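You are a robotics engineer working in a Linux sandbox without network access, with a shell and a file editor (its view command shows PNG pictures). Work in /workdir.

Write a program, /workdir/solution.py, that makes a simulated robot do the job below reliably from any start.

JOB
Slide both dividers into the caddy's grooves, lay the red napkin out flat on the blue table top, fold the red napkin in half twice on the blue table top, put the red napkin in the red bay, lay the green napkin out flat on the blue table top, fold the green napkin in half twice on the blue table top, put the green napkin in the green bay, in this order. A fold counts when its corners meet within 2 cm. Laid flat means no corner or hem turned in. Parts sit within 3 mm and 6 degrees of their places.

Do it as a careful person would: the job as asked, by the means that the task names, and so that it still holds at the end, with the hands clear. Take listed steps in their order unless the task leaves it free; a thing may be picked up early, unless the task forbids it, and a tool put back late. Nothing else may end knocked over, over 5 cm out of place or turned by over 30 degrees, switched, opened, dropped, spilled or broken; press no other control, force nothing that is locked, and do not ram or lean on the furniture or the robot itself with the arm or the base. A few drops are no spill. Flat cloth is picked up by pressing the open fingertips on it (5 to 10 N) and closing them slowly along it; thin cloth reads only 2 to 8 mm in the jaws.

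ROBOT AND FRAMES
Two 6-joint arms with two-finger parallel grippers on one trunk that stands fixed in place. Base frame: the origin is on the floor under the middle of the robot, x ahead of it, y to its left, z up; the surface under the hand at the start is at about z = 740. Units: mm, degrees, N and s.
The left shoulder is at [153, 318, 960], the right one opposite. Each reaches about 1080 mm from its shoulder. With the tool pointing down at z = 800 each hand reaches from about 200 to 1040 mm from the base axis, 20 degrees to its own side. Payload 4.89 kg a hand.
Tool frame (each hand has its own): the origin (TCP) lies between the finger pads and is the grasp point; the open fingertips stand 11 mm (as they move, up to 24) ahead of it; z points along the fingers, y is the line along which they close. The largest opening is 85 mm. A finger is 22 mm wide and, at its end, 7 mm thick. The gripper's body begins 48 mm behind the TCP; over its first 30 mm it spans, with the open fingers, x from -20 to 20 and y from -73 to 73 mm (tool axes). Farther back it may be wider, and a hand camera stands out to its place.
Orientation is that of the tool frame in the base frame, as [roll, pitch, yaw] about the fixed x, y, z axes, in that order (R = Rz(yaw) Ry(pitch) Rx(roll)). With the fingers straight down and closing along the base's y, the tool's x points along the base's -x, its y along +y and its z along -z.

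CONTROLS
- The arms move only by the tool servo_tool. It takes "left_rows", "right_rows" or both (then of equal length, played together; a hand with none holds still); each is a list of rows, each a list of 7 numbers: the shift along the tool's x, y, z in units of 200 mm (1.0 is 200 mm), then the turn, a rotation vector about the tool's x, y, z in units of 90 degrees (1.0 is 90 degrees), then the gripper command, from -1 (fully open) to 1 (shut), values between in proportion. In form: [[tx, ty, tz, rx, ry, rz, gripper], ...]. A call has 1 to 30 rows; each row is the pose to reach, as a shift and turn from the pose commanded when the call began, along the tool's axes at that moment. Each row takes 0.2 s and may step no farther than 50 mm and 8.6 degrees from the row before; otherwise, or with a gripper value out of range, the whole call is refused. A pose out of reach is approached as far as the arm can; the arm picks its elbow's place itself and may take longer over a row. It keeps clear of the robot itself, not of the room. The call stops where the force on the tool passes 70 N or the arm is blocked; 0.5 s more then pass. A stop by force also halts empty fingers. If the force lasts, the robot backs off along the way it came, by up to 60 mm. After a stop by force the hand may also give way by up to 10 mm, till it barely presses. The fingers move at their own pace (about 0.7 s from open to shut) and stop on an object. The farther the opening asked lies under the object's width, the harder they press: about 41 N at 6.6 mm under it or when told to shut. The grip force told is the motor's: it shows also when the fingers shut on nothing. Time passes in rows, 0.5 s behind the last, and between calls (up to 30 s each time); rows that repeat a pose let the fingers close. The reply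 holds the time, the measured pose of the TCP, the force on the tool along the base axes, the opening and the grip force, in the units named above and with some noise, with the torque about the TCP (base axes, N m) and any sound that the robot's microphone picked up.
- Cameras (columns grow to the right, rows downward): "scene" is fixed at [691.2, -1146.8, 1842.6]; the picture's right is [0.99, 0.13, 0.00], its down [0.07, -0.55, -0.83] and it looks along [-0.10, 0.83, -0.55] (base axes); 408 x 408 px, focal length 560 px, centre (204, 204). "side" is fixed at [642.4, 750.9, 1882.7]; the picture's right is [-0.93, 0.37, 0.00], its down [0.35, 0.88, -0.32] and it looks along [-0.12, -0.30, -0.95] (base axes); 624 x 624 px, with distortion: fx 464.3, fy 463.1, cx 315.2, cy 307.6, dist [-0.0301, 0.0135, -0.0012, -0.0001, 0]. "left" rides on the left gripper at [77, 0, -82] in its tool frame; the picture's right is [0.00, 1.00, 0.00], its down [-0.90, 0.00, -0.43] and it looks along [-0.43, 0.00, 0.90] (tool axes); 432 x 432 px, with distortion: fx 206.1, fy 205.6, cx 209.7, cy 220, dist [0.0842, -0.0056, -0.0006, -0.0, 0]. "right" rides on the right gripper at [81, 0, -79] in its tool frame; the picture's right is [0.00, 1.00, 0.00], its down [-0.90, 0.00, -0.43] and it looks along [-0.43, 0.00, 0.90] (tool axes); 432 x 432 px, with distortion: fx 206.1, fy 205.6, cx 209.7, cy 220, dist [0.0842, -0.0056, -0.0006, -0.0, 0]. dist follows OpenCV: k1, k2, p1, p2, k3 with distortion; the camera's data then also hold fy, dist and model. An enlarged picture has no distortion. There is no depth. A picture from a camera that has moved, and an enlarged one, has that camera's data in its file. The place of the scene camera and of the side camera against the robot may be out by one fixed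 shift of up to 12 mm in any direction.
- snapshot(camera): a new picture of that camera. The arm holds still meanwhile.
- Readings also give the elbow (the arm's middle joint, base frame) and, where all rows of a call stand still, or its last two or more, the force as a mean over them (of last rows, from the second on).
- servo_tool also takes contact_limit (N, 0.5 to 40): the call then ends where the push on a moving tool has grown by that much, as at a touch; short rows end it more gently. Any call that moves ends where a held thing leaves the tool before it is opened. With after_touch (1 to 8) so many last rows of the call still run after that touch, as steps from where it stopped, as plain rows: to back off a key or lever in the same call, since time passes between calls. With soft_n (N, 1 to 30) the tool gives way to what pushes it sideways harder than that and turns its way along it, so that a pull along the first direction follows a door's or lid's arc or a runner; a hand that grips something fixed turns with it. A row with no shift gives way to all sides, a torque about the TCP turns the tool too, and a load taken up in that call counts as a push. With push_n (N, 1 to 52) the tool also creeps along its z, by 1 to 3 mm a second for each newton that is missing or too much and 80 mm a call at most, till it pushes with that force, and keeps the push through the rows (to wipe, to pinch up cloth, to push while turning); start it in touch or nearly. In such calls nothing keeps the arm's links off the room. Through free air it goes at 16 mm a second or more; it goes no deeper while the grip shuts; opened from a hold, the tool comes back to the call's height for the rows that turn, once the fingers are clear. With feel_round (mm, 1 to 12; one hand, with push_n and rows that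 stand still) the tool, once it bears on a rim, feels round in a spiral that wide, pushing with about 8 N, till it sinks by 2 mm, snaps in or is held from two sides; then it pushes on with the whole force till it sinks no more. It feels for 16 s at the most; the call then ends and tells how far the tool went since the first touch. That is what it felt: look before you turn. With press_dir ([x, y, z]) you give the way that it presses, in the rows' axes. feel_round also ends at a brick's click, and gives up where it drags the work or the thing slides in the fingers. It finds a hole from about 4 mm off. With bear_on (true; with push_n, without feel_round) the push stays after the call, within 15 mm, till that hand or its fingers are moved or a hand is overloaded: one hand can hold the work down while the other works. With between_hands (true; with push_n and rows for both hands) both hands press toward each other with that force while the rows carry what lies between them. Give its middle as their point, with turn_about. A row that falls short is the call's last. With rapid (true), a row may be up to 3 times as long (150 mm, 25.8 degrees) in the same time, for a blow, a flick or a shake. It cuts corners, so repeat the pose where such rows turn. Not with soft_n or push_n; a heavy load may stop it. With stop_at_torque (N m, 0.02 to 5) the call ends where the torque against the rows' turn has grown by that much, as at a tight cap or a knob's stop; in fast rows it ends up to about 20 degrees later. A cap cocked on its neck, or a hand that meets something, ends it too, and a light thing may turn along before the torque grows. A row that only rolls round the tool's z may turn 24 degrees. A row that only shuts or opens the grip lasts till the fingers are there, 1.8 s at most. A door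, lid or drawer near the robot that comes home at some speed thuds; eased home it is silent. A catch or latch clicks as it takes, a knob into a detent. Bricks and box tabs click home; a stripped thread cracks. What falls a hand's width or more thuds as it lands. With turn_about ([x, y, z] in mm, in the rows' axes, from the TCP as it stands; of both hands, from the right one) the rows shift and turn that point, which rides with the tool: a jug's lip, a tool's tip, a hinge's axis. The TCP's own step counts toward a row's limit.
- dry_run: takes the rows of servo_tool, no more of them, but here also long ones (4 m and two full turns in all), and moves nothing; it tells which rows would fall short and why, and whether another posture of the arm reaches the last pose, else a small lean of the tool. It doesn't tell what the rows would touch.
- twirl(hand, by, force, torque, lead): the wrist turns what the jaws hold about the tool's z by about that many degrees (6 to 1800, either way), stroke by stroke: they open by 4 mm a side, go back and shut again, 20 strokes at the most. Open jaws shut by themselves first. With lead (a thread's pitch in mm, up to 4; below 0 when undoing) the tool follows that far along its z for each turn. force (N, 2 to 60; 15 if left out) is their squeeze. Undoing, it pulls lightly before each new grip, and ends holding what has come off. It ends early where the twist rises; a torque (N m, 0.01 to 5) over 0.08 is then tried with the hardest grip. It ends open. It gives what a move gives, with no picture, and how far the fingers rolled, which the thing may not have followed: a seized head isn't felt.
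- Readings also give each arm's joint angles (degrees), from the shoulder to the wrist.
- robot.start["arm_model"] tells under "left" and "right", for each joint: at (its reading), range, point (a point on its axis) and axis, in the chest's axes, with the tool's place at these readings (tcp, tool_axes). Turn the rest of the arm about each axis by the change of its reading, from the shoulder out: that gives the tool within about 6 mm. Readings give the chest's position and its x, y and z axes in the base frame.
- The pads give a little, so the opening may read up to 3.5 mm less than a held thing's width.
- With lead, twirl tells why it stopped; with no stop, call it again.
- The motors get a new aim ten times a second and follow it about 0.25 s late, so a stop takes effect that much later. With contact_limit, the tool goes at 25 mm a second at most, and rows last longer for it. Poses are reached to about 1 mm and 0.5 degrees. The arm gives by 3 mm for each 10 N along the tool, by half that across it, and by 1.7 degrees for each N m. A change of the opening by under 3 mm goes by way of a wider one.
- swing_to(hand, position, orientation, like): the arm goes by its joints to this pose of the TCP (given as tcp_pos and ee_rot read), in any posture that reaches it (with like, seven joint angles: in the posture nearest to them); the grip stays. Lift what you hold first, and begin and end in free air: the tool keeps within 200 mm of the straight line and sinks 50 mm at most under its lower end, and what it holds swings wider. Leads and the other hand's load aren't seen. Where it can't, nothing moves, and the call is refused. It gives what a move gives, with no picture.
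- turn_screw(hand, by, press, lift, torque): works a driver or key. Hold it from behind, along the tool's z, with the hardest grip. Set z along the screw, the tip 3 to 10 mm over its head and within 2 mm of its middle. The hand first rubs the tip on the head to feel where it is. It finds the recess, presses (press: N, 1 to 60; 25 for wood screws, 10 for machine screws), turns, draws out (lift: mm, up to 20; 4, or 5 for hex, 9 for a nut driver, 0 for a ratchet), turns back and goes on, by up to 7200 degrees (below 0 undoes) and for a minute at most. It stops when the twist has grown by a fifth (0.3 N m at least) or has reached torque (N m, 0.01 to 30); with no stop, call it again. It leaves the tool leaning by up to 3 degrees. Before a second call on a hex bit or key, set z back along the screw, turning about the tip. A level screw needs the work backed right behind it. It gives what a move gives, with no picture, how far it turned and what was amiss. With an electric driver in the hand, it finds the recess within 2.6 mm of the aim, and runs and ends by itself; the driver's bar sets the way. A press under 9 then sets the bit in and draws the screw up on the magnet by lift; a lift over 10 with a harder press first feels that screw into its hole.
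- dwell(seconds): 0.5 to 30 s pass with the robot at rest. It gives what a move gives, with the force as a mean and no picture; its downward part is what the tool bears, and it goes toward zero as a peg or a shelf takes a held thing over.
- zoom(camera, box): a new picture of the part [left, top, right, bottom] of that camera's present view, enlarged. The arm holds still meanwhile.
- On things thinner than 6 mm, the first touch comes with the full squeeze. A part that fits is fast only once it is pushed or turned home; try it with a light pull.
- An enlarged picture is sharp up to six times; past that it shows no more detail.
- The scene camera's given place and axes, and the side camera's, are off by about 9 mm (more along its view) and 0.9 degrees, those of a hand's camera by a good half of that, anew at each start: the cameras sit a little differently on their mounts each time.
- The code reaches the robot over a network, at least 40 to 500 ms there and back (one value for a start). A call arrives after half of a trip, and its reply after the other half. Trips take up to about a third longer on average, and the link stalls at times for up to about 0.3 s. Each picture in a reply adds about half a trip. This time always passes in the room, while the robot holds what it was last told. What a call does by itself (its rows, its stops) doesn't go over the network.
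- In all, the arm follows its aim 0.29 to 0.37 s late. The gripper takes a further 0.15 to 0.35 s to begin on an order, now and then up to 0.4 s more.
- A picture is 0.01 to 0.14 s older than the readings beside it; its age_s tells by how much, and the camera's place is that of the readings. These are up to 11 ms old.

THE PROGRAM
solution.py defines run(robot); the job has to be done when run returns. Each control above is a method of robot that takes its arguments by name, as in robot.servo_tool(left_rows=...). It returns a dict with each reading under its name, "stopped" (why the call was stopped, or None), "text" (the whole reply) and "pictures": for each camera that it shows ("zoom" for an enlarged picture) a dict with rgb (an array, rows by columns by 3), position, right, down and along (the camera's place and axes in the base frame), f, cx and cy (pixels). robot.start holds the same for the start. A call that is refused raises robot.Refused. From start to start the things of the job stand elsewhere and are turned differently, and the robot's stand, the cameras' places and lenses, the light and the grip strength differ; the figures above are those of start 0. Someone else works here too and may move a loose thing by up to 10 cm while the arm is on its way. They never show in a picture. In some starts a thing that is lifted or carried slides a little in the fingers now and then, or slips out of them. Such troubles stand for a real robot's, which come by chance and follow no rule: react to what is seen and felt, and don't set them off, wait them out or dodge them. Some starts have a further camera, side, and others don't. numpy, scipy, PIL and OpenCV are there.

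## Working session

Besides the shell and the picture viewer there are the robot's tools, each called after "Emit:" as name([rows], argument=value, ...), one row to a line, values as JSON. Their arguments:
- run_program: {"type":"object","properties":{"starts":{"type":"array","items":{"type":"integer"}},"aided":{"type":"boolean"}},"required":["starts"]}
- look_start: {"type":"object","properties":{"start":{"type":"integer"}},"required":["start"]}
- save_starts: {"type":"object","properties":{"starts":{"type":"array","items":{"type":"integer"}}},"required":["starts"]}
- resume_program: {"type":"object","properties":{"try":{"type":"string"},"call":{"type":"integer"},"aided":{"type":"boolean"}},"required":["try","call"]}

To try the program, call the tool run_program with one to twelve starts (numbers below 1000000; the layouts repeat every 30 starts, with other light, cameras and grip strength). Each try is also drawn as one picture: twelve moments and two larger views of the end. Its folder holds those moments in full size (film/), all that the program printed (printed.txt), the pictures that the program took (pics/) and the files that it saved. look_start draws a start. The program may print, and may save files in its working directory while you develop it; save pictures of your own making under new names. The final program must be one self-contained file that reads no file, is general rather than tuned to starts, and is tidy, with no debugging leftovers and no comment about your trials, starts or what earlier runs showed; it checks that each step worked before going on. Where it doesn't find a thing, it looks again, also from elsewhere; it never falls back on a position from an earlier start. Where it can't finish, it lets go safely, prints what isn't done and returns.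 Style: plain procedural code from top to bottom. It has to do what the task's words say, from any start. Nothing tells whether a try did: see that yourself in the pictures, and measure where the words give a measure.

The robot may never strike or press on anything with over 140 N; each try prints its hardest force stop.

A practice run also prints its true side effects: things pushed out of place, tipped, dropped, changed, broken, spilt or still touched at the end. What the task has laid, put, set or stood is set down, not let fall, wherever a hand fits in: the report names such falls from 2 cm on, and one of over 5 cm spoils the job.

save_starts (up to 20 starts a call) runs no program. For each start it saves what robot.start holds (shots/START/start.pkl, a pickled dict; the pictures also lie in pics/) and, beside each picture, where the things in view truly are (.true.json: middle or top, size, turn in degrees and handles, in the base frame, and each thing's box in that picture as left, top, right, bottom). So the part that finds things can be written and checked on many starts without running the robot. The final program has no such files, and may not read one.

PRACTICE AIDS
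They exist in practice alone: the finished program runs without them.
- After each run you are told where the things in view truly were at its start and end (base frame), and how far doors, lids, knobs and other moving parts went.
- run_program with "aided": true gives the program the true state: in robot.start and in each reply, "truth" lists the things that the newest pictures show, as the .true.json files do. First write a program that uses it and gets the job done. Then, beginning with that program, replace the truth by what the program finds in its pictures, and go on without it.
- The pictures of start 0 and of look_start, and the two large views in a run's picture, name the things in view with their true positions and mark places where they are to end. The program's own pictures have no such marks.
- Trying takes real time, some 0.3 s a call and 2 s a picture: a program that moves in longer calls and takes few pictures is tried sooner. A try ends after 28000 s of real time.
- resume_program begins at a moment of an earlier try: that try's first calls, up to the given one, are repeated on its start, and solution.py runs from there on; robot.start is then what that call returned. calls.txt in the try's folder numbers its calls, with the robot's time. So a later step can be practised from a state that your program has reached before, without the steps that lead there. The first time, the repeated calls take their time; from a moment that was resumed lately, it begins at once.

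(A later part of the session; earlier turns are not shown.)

```bash
cd /workdir; ls; wc -l src/*.py e.py; cat e.py; cat src/dev.py
```

```text
brief.py
corners.py
dv.py
e.py
e034.py
e058.py
e061.py
e062.py
e_fold.py
kin.py
last.py
last.sh
lib0.py
lib1.py
mk.sh
mock.py
mont.py
off.py
per0.py
pics
runs
seq.py
shots
solution.py
src
src_033
src_045
src_046
src_048
src_049
src_052
src_058
src_061
src_062
st.py
start0
t1.py
tab.py
v
views.py
  178 src/a_motion.py
   80 src/b_camera.py
  149 src/c_caddy.py
   60 src/d_table.py
   75 src/dev.py
  290 src/e_divider.py
  225 src/f_cloth.py
  151 src/g_handle.py
  308 src/h_napkin.py
  231 src/i_fold.py
   18 e.py
 1765 total
def run(robot):
    begin(robot); n = run_number(); V['wall'] = 2150
    ok = find_bearings(); trace('bearings', ok, world['caddy'], world['table'].tolist())
    try:
        home = []
        for c in SIDE:
            ok = fit_divider(c, home); trace('fitted', c, ok); home += [c] * ok
        V['colour'] = 'red'; dump('red')
        V['colour'] = 'green'; V['quick'] = 1
        V['shake'] = (None, ((60, 0, 0), (1, 1, -1, -1) * 2), ((70, 0, 0), (1, -1) * 4), ((0, 0, 70), (1, -1) * 4))[n % 4]
        log('VARIANT', V)
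        while True:
            view = lay_flat('green')
            trace('note', 'SMOOTH\n' if view else 'FAILED')
            if not view: break
            V['grab'] = (40, 40, 0)
            if not spread_out('green', view): put_down()
    except Timeout: print('cap')
import time, pickle, os, re
T0 = time.time()
V = {}
_play = play
class Timeout(Exception): pass
def play(paths, **options):
    if world['reply']['clock'] > V.get('cap', 1e9) or time.time() - T0 > V.get('wall', 1e9): raise Timeout()
    r = _play(paths, **options)
    if r and 'as was asked' not in r:
        log('   STOP', round(world['reply']['clock'], 1), r, '|', ' | '.join(l for l in world['reply']['text'].split('\n') if 'reach' in l or 'stops so far' in l)[:300])
    return r
_photo = photo
PICS = []
def photo(hand, points=None):
    p = _photo(hand, points)
    PICS.append(p); return p
def begin(robot):
    world['robot'] = robot; world['reply'] = robot.start
    if 'left_tcp_pos' not in world['reply']: world['reply'] = robot.dwell(seconds=0.5)
    for h in HANDS:
        take_stock(h)
        if aim[h][6] < 12: aim[h][6] = 0
        note_camera(h, robot.start['pictures'].get(h) or robot.snapshot(camera=h)['pictures'][h])
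_log = open('log.txt', 'w')
def log(*a): print(*a, file=_log, flush=True)
np.set_printoptions(precision=1, suppress=True, linewidth=200, legacy='1.25')
def things(name): return [t for t in world['reply'].get('truth', []) if t['name'] == name]
def nap():
    t = things(V.get('colour', 'red') + ' napkin')
    return (np.array(t[0]['own_corners']).astype(int).tolist(), t[0]['lies_open'], t[0]['top_z']) if t else None
def trace(tag, *a):
    log(round(world['reply']['clock']), f'[{round(time.time()-T0)}]', tag, *[np.round(v, 2) if isinstance(v, (float, np.ndarray)) else v for v in a])
    if tag in ('divider', 'probe'): log('      truth', [(t['centre'], t['yaw'], t.get('tilt')) for t in things('divider')])
    if tag in ('carried', 'shut'): log('      ', nap())
SHOWN = []
def show(tag, view):
    world['reply'] = world['robot'].dwell(seconds=0.5)
    SHOWN.append(tag); name = f'{len(SHOWN):02d}_{tag}'
    pickle.dump(dict(picture=PICS[-1], colour=V.get('colour'), truth=nap(), world={k: v for k, v in world.items() if k not in ('robot', 'reply', 'empty caddy')}, box=view and (view['origin'], view['places'][-1, -1]), aim=dict(aim)), open(name + '.pkl', 'wb'))
    trace('VIEW ' + name, view and round(view['area'], 2), view and [(c['tip'].round().tolist(), round(c['inward']), round(c['score'], 2)) for c in find_corners(view)]); log('      ', nap())
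def restore(path):
    d = pickle.load(open('/workdir/runs/' + path, 'rb')); world.update(d['world']); V['colour'] = d['colour']; return d
def run_number(): return int(re.findall(r'start(\d+)', os.getcwd())[-1])
def peek(tag, centre, size=110, hand='left'):
    show(tag, look(hand, V['colour'], centre, size, aim[hand][3])); print(tag, nap())
def spread_of():
    t = nap()
    if not t: return None
    c = np.array(t[0], float); d = norm(c[:, None] - c[None])
    return np.sort(d[np.triu_indices(4, 1)]).round().tolist(), t[1], t[2]
def state(tag): log('STATE', round(world['reply']['clock']), tag, *((nap()[0], spread_of()[0][-1], nap()[2]) if nap() else ()), [reading(h, 'gripper_width') for h in HANDS if aim[h][6] < 5])
SNAPS = []
def snap(tag, hands=HANDS):
    for h in hands:
        p = _photo(h, [aim[h][:3] + vec(i, j, k) for i in (-35, 35) for j in (-35, 35) for k in (-5, 45)])
        SNAPS.append(tag); cv2.imwrite(f'snap{len(SNAPS):02d}_{tag}_{h[0]}.png', p['rgb'][..., ::-1])
def dump(colour):
    put_down(); view = find_napkin(colour)
    if view and pinch({'left': spot(view['middle'], 0)}, 60):
        go('left', to(z=1090), to(bay_middle(world['caddy'], colour)[:2]), to(z=790), to(opening=30), to(), to(z=950))
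def scene(tag, cams=('scene', 'side'), size=150, at=None):
    t = nap()
    if not t and at is None: return
    c = vec(at) if at is not None else (np.array(t[0], float).mean(0) + aim['left'][:3]) / 2
    for cam in cams:
        if cam not in world.setdefault('fixed', {}):
            try: world['fixed'][cam] = camera_data(world['robot'].snapshot(camera=cam)['pictures'][cam])
            except Exception: world['fixed'][cam] = None
        p = world['fixed'][cam]
        if p is None: continue
        u = project(p, c); half = size * p['f'] / norm(c - p['position']); u = np.clip(u, half, len(p['rgb']) - half)
        shot = world['robot'].zoom(camera=cam, box=[int(v) for v in vec(u - half, u + half)])['pictures']['zoom']
        im = np.ascontiguousarray(shot['rgb'][..., ::-1])
        for i, q in enumerate(t[0] if t else ()): cv2.putText(im, str(i), tuple(int(k) for k in project(camera_data(shot), vec(q)) + (4, 4)), 0, 0.5, (255, 255, 0), 1)
        SNAPS.append(tag); cv2.imwrite(f'snap{len(SNAPS):02d}_{tag}_{cam}.png', im)
```

```bash
cd /workdir; cat src/g_handle.py src/h_napkin.py
```

```text
# ---------------------------------------------------------------- handling cloth

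def spot(point, yaw, slide=(0, 0)):
    """Where a pinch ends. With slide, one finger stays at the point and the other opens that way."""
    return vec(point), yaw, vec(slide)


def finger_path(place, openings, depth):
    """Waypoints that keep the fingertips this deep under the cloth's face while the opening changes."""
    point, yaw, slide = place
    return [to(point + slide * opening / 2, world['z'] + 1 - depth - tip_rise(opening), yaw, (0, 0), opening)
            for opening in openings]


def holds_cloth(*hands, least=0.5):
    return all(reading(hand, 'gripper_width') > least for hand in hands)


def hover(spots, opening, height=70):
    """Bring the open fingertips just over their spots. Returns whether they got there."""
    if move({hand: finger_path(place, [opening], -height) + finger_path(place, [opening], -10)
             for hand, place in spots.items()}):
        return False
    settle(*spots, within=1.0)
    return True


def press(spots, opening):
    """Press the fingertips on the cloth. Returns the depth at which each hand presses with about 7 N."""
    move({hand: finger_path(place, [opening], 2.5) for hand, place in spots.items()}, step=4.5)
    return {hand: 2.5 + np.clip((7 - reading(hand, 'force')[2]) / 2.5, -4, 2) for hand in spots}


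def sweep(spots, opening, end):
    """Press the open fingertips on the cloth and close them along it. Returns why they stopped."""
    depth = press(spots, opening)
    openings = np.linspace(opening, end, int((opening - end) / 5) + 1)
    stopped = move({hand: finger_path(place, openings, depth[hand]) for hand, place in spots.items()})
    trace('shut', {hand: (round(depth[hand], 1), reading(hand, 'force')[2], reading(hand, 'gripper_width'), reading(hand, 'grip_force')) for hand in spots})
    return stopped


def tighten(hands, stopped=None):
    """Shut again the hands whose grip has not come to its full force."""
    for _ in range(2):
        loose = [hand for hand in hands if stopped or reading(hand, 'grip_force') < 15]
        if loose:
            stopped = go_all(loose, to(opening=4), to(opening=0), to(), to())
            trace('again', {hand: (reading(hand, 'gripper_width'), reading(hand, 'grip_force')) for hand in loose})


def pinch(spots, opening, tries=3):
    """Pinch the cloth up at a spot for each hand. Returns whether every hand has cloth."""
    for height in (70, 20, 20)[:tries]:
        if not hover(spots, opening, height):
            return False
        tighten(spots, sweep(spots, opening, 0))
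        spots = {hand: place for hand, place in spots.items() if not holds_cloth(hand, least=1.0)}
        if not spots:
            return True
        go_all(spots, to(opening=opening), to(by=(0, 0, 20)))
        opening += 6
    return False


def shove(start, way, opening):
    """Press on cloth with the fingertips and slide it from one spot through others. Returns whether that went well."""
    if not hover({'left': start}, opening):
        return False
    depth = press({'left': start}, opening)['left']
    go('left', *finger_path(start, [opening], depth))
    stopped = go('left', *[finger_path(place, [opening], depth)[0] for place in way], to(), step=14)
    go('left', to(by=(0, 0, 15)), step=15)
    go('left', to(z=world['z'] + 65))
    return not stopped


def carry(ways, step):
    """Move hands that hold cloth. Returns whether they got there and still hold it."""
    stopped = move(ways, step=step)
    trace('carried', {hand: (aim[hand][:3].round().tolist(), reading(hand, 'gripper_width')) for hand in ways})
    return not stopped and holds_cloth(*ways)


def shake(*hands):
    """Shake the folds out of cloth that hangs from the hands."""
    if not V.get('shake'):
        return True
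    way, beats = V['shake']
    world['reply'] = world['robot'].dwell(seconds=1); state('before%d' % len(hands))
    play({hand: [aim[hand] + vec(side * vec(way), 0, 0, 0, 0) for side in beats + (0,) * 8] for hand in hands}, rapid=True)
    world['reply'] = world['robot'].dwell(seconds=1.5); state('after%d' % len(hands))
    return holds_cloth(*hands)


def abreast(gap, *poses):
    """Ways for both hands side by side. A pose is the middle, the height, the heading from right to left and a lean."""
    return {hand: [to(vec(middle) + side * gap / 2 * towards(axis), world['z'] + height, axis - 90 - 90 * side, lean or (0, 0))
                   for middle, height, axis, *lean in poses] for hand, side in (('left', 1), ('right', -1))}


def smooth_out(slides, opening, pull=0):
    """Undo a pinch: open the fingers on the table, with the inner one still, so that the cloth is spread again."""
    spots = {hand: spot(aim[hand][:2], aim[hand][3], slide) for hand, slide in slides.items()}
    move({hand: finger_path(place, [0], 1.5) for hand, place in spots.items()}, step=3)
    move({hand: finger_path(place, np.repeat(np.arange(6, opening + 1, 6), 2), 2) for hand, place in spots.items()})
    if pull:
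        go_all(slides, to(by=(pull, 0, 0)), step=6)
    go_all(slides, to(by=(0, 0, 12)), to(by=(0, 0, 60)), step=15)


def trail(hand, length=390, twist=0):
    """Lift the cloth that one hand holds clear of the table and draw it out along it. Returns whether it still holds."""
    z = world['z']
    start, bearing, yaw = (vec(410, 240), 44, twist - 45) if hand == 'left' else (vec(760, 240), 152, 62)
    clear = vec(max(aim[hand][0], 430), np.clip(aim[hand][1], 260, 520))
    lift = [to(z=max(aim[hand][2], z + 160)), to(clear, z + length + 55, lean=(0, 0)), to(start, z + length + 45, yaw), *[to()] * 4]
    lay = [to(start + ahead * towards(bearing), z + height)
           for ahead, height in ((8, length), (length - 10, 40), (length + (44 if hand == 'left' else 0), 6))]
    if V.get('shake') and hand == 'left':
        if not (carry({hand: lift[:2] + [to((560, 380))]}, 40) and shake(hand)):
            return False
        lift = lift[2:]
    return carry({hand: lift}, 40) and carry({hand: lay}, 35)


def set_free(hand, twist=0):
    """Set a trailed corner down so that its tip falls ahead of the hand, and undo the pinch."""
    ahead = aim[hand][3] + 90
    go(hand, to(z=world['z'] + 80), to(aim[hand][:2] - 60 * towards(ahead - twist), world['z'] + 6), step=15)
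    smooth_out({hand: towards(ahead)}, 42)


def put_down():
    """Lay whatever cloth the hands hold on the table, let go of it and rise clear."""
    holding = [hand for hand in HANDS if aim[hand][6] < 5 and holds_cloth(hand, least=0.3)]
    lifted = [hand for hand in holding if aim[hand][2] > world['z'] + 25 or not on_table(aim[hand][:2], 60)]
    trace('put down', holding, lifted)
    if lifted and not all(on_table(aim[hand][:2], 60) for hand in holding):
        go_all(HANDS, to(z=world['z'] + 340), to(by=(140, 0, 0), lean=(0, 0)), step=30)
    for hand in HANDS:
        if [hand] != lifted[:1]:
            go(hand, to(opening=40), to(), to(z=max(aim[hand][2], world['z'] + 130)))
            park(hand)
    if lifted:
        if trail(lifted[0]):
            set_free(lifted[0])
        go(lifted[0], to(opening=40), to(), to(z=max(aim[lifted[0]][2], world['z'] + 130)))
        park(lifted[0])


# ---------------------------------------------------------------- laying a napkin out

LANE = 365  # the napkins are laid out along this line, clear of the caddy


def find_napkin(colour):
    """Find a napkin on the table and look at it closely. Returns the view, or None."""
    for attempt in range(3):
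        view = survey(attempt)
        view = view and cloth_view(view['picture'], colour, *world['table'], 2.0)
        if view:
            low, high = view['outline'].min(0), view['outline'].max(0)
            view = look('left', colour, (low + high) / 2, (high - low).max() + 80)
        if view:
            return view
    return None


def corner_spot(hand, corner, inset, far=True):
    """A pinch across a corner's diagonal in which the inner finger stays this far from the tip."""
    point = corner['tip'] + inset * towards(corner['inward'])
    yaw = corner['inward'] + (90 if (hand == 'left') == far else -90)
    return spot(point, wrist_yaw(hand, point, yaw), -towards(corner['inward']))


def cramped(corner):
    """Whether a corner lies too near to the left shoulder for that hand to press steadily."""
    return norm(corner['tip'] + 45 * towards(corner['inward']) - SHOULDER['left'][:2]) < 425


def far_end(view, origin):
    """The corner of the napkin that is farthest from a point, with the lengths of its hems that lie free."""
    tip = view['outline'][np.argmax(norm(view['outline'] - origin))]
    for corner in find_corners(view):
        if norm(corner['tip'] - tip) < 25 and corner['score'] > 0.75:
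            return dict(corner, hems=hem_lengths(view, corner))
    return dict(end_at(view, tip), hems=vec(0, 0))


def first_corner(view):
    """The corner that lies most freely, or else the point of the heap that is farthest from the robot."""
    corners = [dict(corner, hems=hem_lengths(view, corner)) for corner in find_corners(view) if corner['score'] > 0.74]
    return max([corner for corner in corners if corner['hems'].min() > 35 and not cramped(corner)],
               key=lambda corner: min(corner['hems'].min(), 100) / 100 + trueness(view, corner, 35, 35) + corner['score'],
               default=far_end(view, SHOULDER['left'][:2]))


def draw_out(colour, corner):
    """Draw a corner out from under the folds of the heap. Returns it where it lies then, or None."""
    inward = towards(corner['inward'])
    start = corner['tip'] + 30 * inward
    end = np.clip(start - V.get('draw', 70) * inward, world['table'][0] + (70, 330), world['table'][1] - 70)
    yaw = wrist_yaw('left', start, corner['inward'] + 90)
    shove(spot(start, yaw), [spot(end, yaw)], 4)
    view = look('left', colour, end + 60 * inward, 320)
    show('drawn', view)
    corners = [other for other in find_corners(view) if norm(other['tip'] - end + 30 * inward) < 25] if view else []
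    return dict(corners[0], hems=hem_lengths(view, corners[0])) if corners else None


def first_hold(corner):
    """Where to take a corner: how far along its right and its left hem, and how much the fingers turn from its diagonal."""
    right, left = corner['hems']
    if V.get('grab'):
        return V.pop('grab')
    if max(right, left) > 88:
        return (58, 18, -45) if right > left + 15 else (16, 52, 45)
    return (62, 22, 0) if right > 50 else (40, 40, 0)


def find_tail(colour, corner):
    """Trail the napkin from one corner after another until it lies at full length. Returns its far end, or None."""
    for attempt in range(3):
        along, inside, twist = first_hold(corner)
        length = norm(vec(NAPKIN - along, NAPKIN - inside)) - 21
        point = corner['tip'] + along * towards(corner['inward'] - 45) + inside * towards(corner['inward'] + 45)
        trace('note', f'g{along}/{inside}/{twist}')
        if not pinch({'left': spot(point, wrist_yaw('left', point, corner['inward'] + 90 + twist))}, 36, 2):
            return None
        view = trail('left', length, twist) and look('right', colour, (500, 290), 360, 45)
        if not view:
            return None
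        show('kite', view)
        corner = far_end(view, aim['left'][:2])
        found = norm(corner['tip'] - aim['left'][:2])
        trace('note', 'L%d' % found, corner['hems'].round())
        if found > 280 or attempt == 2:
            return dict(corner, gap=np.clip(found, 230, length) - 66, twist=twist)
        park('right')
        set_free('left', twist)
    return None


def find_apex(colour, tail):
    """Take the tail too and lay the napkin down as a triangle. Returns the corner at its top, or None."""
    z, half = world['z'], tail['gap'] / 2
    if not pinch({'right': corner_spot('right', tail, 76)}, 52):
        return None
    if not carry({'left': [to(by=(-15, -25, 100)), to((760, 310 + half), z + 260, tail['twist']), to((760, 330 + half))],
                  'right': [to(z=z + 100), to((760, 330 - half), z + 260, 0)]}, 35):
        return None
    if V.get('shake') and not (carry({hand: [to(by=(-140, 0, 20))] for hand in HANDS}, 35) and shake(*HANDS)):
        return None
    for x, y, height in ((770, 330, 260), (770, 330, 228), (725, 330, 197), (500, 335, 150), (450, 340, 100), (400, 345, 20), (385, 345, 6)):
        if not carry({'left': [to((x, y + half), z + height)], 'right': [to((x, y - half), z + height)]}, 30):
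            return None
    go('left', to(opening=30), to(by=(0, 0, 60)))
    view = look('left', colour, (505, 380), 360)
    show('triangle', view)
    if not view:
        return None
    top = view['outline'][np.argmax(view['outline'][:, 0])]
    apexes = [corner for corner in find_corners(view) if corner['score'] > 0.7 and corner['tip'][0] > top[0] - 35]
    apexes.sort(key=lambda apex: -apex['tip'][int(tail['twist'] > 0)])
    apexes += [corner for corner in [hem_corner(view, top)] if corner and corner['short'] < 8 and corner['skew'] < 0.3]
    apexes.append(dict(end_at(view, top), blunt=True))
    trace('apexes', apexes)
    return next((apex for apex in apexes if 165 < norm(apex['tip'] - aim['right'][:2]) < 310), None)


def take_apex(apex):
    """Pinch the corner at the triangle's top. Where it does not lie free, a short pinch takes the upper layer alone."""
    inset, opening = (72, 30) if apex.get('blunt') else (67, 42)
    trace('note', 'blunt' if apex.get('blunt') else 'sharp')
    if norm(apex['tip'] - aim['right'][:2]) < 240:
        go('right', to(by=(0, 0, 4), lean=(15, 8)))
    return pinch({'left': corner_spot('left', apex, inset)}, opening)


def lay_out(gap, far):
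    """Hang the napkin from two corners and draw it over the table, so that these end at its far side or at its near side."""
    z, edge = world['z'], world['table'][0][0]
    turn, start = (45, 400) if far else (135, 720)
    between = aim['left'][:2] - aim['right'][:2]
    halfway = aim['right'][:2] + np.clip(norm(between), 180, gap - 6) * towards((heading(between) + 90) / 2)
    if not carry({'left': [to(halfway, z + 125), to((start, LANE + gap / 2), z + 320, -turn)],
                  'right': [to(z=z + 125), to((start, LANE - gap / 2), z + 320, turn)]}, 35):
        return False
    if not shake(*HANDS):
        return False
    if far:
        way = (-45, 320, -25), (-40, 130, -25), (50, 90, -20), (265, 60, 0), (365, 50, 0), (415, 33, 0), (415, 6, 0)
    else:
        way = (440, 320, 0), (435, 275, 0), (325, 225, 0), (175, 60, 0), (125, 33, 0), (125, 6, 0)
    if not carry({hand: [to((edge + ahead, LANE + side * gap / 2), z + height, lean=(lean, 0)) for ahead, height, lean in way]
                  for hand, side in (('left', 1), ('right', -1))}, 30):
        return False
    smooth_out({'left': towards(turn), 'right': towards(-turn)}, 58, 10 if far else -10)
    return True


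def spread_out(colour, view):
    """Starting from one free corner, get hold of the opposite one, then of one beside that, and lay the napkin out."""
    corner = first_corner(view)
    trace('note', 'hems%s t%.2f/%.2f' % (corner['hems'].round(), trueness(view, corner, 30, 60), trueness(view, corner, 60, 30)))
    if corner['hems'].max() > 0 and max(trueness(view, corner, 30, 60), trueness(view, corner, 60, 30)) < 0.42:
        corner = draw_out(colour, corner)
    tail = corner and find_tail(colour, corner)
    apex = tail and find_apex(colour, tail)
    if tail and not apex and aim['left'][6] > 5:
        park('left')
        go('right', to(z=world['z'] + 160))
    return bool(apex) and take_apex(apex) and lay_out(196, far=True)


def is_far(pair):
    return pair[0]['tip'][1] > pair[1]['tip'][1]


def handy(pairs):
    """Those pairs of corners that lie side by side before the robot, the best first."""
    pairs = [pair for pair in pairs if abs(unit(pair[0]['tip'] - pair[1]['tip'])[0]) < 0.65]
    return sorted(pairs, key=lambda pair: sum(max(corner['short'], 8) / 20 - min(corner['true'], 0.6) + cramped(corner)
                                              for corner in pair) - 0.1 * is_far(pair))


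def lay_again(pair, opening):
    """Take the spread napkin by two corners and lay it out anew."""
    far = is_far(pair)
    trace('note', ('FAR' if far else 'NEAR') + str(opening))
    spots = {hand: corner_spot(hand, corner, opening + 25, far) for hand, corner in zip(HANDS, pair if far else pair[::-1])}
    move({hand: [to(point + (0, 30 if hand == 'left' else -30), world['z'] + 200, yaw)] for hand, (point, yaw, _) in spots.items()})
    gap = 202 if opening > 40 else min(norm(spots['left'][0] - spots['right'][0]) - 4, 212)
    return pinch(spots, opening) and lay_out(gap, far)


def uncurl(corner, lowest):
    """Take a corner that stands up and bend its crease the other way. Returns whether there was such a corner."""
    z, inward = world['z'], towards(corner['inward'])
    hinge = corner['tip'] + max(corner['short'], 12) * inward
    yaw = wrap(corner['inward'] - 90, -90, 180)
    go('left', to(hinge + 8 * inward, z + 70, yaw, (0, 0), 44), to(z=z + 35))
    settle('left', within=0.7)
    go('left', to(z=z + 3 - tip_rise(44)), step=8)
    go('left', to(hinge + inward, z + 3, opening=0), to(), to(), to(), step=2)
    caught = holds_cloth('left')
    trace('uncurl', '%s^%s' % (reading('left', 'gripper_width'), lowest))
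    if caught:
        arc = [to(hinge + ahead * inward, z + height) for ahead, height in ((20, 32), (45, 42), (75, 25))]
        go('left', *arc, to(hinge + 85 * inward, z + lowest), to(), *arc[::-1], to(opening=24), to(), to(hinge - 15 * inward), step=10)
    go('left', to(z=z + 60))
    return caught


def iron_out(corner):
    """Hold the cloth with one fingertip and stroke a corner that is turned up outward with the other."""
    inward = towards(corner['inward'])
    point = corner['tip'] + (30 + 2 * corner['short']) * inward
    place = spot(point, wrap(corner['inward'] - 90, -90, 180), -inward)
    if hover({'left': place}, 4):
        openings = np.arange(4, min(32 + 2 * corner['short'], 85), 3)
        go('left', *finger_path(place, [4], 1.5), step=4)
        go('left', *[dict(waypoint, lean=V.get('iron', 2) * -inward) for waypoint in finger_path(place, openings, 1)], to(), to())
        go('left', to(by=(0, 0, 40), lean=(0, 0)), step=15)
    trace('note', 'I')


def stroke_down(corner, height):
    """Come down on a corner that is turned under while moving inward, so that its tip falls outward."""
    z, inward = world['z'], towards(corner['inward'])
    top = corner['tip'] + (corner['short'] + 4) * inward
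    go('left', to(top - 12 * inward, z + 70, wrap(corner['inward'], -90, 180), (0, 0), 6), to(z=z + height + 8))
    settle('left', within=0.7)
    go('left', to(top, z + height), to(top + 18 * inward, z + 0.75 * height), to(top + 40 * inward, z - 1), step=3)
    go('left', to(top + 5 * inward), to(by=(0, 0, 40)), step=8)
    trace('note', 'S')


def hem_height(view, corner):
    """How high the two hems lie just behind a corner that ends short."""
    go('left', to(by=vec(90 * towards(wrap(corner['inward'] + 90, 90 if corner['tip'][0] > 600 else -90, 180)), 0)))
    pictures = view['picture'], photo('left', square(corner['tip'] + 30 * towards(corner['inward']), 140, world['z']))
    show('side', view)
    along, inside = np.mgrid[0:24, 3:12].reshape(2, -1, 1)
    return np.mean([height_of(pictures, corner['tip'] + (along + 1.6 * corner['short']) * towards(corner['inward'] + turn)
                              + inside * towards(corner['inward'] - turn)) for turn in (-45, 45)])


def mend_corner(colour, corner, tries):
    """Look at a corner of the spread napkin from above and turn it out if need be. Returns it as it lies then, or None."""
    near, inward, strokes = corner['tip'], corner['inward'], 0
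    for attempt in range(tries + 1):
        view = look('left', colour, near + 46 * towards(inward), 240, wrist_yaw('left', near, inward))
        corner = view and hem_corner(view, near)
        show('corner', view); trace('corner', corner)
        if not corner or not 7 < corner['short'] < 42 or attempt == tries:
            break
        height = hem_height(view, corner)
        trace('note', 'h%.1f' % height)
        if height > 4.9:
            stroke_down(corner, height + 3)
        elif strokes:
            uncurl(corner, (8, 4, 2)[min(strokes - 1, 2)])
        else:
            iron_out(corner)
        strokes += height <= 4.9
    return corner


def is_box(view, axis, sizes, over, under, fill=0.93):
    """Whether the napkin's outline fills a box of about these sizes."""
    view['box'] = box = fit_box(view, axis)
    trace('box', box, view['area'] * NAPKIN ** 2 / np.prod(box[2]))
    fits = ((box[2] < vec(sizes) + over) & (box[2] > vec(sizes) - under)).all()
    return fits and view['area'] * NAPKIN ** 2 > fill * np.prod(box[2])


def box_corners(view, *turns):
    """Corners of the box round a spread napkin, by the headings that lead inward from them."""
    middle, axis, sizes = view['box']
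    return [dict(tip=middle - norm(sizes) / 2 * towards(axis + turn), inward=axis + turn) for turn in turns]


def is_smooth(view):
    """Whether the napkin lies open in the lane as a square without ridges."""
    square = is_box(view, 0, (NAPKIN, NAPKIN), 15, 12) and view['area'] > 0.96
    trace('note', 'r%d' % ((rumple(view) > 0.15).sum() / 100))
    middle, axis, _ = view['box']
    return square and (rumple(view) > 0.15).sum() < 4500 and abs(axis) < 15 and (abs(middle - (595, LANE)) < (85, 45)).all()


def lay_flat(colour):
    """Lay a napkin out flat. Returns a view of it, or None."""
    again = 0
    for attempt in range(V.get('tries', 14)):
        view = find_napkin(colour)
        show('heap' if not view or view['area'] < 0.7 else 'laid', view)
        if not view:
            return None
        if is_smooth(view):
            if V.get('quick'): return view
            corners = [mend_corner(colour, corner, 3) for corner in box_corners(view, -45, 45, 135, -135)]
            view = look('left', colour, view['box'][0], 400)
            show('flat', view)
            if not view:
                continue
            if is_smooth(view) and all(corner and corner['short'] < 11.5 for corner in corners):
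                return view
        sound = handy(sound_pairs(view)) if view['area'] > 0.62 else []
        pairs = sound or handy(hem_ends(view))
        again = again + (1 if sound else 2) if pairs and again < 5 and view['area'] > 0.36 else 0
        if again:
            laid = lay_again(pairs[(again - 1) // 2 % len(pairs)], 42 if sound else 30)
        else:
            laid = spread_out(colour, view)
        if not laid:
            put_down()
    return None
```

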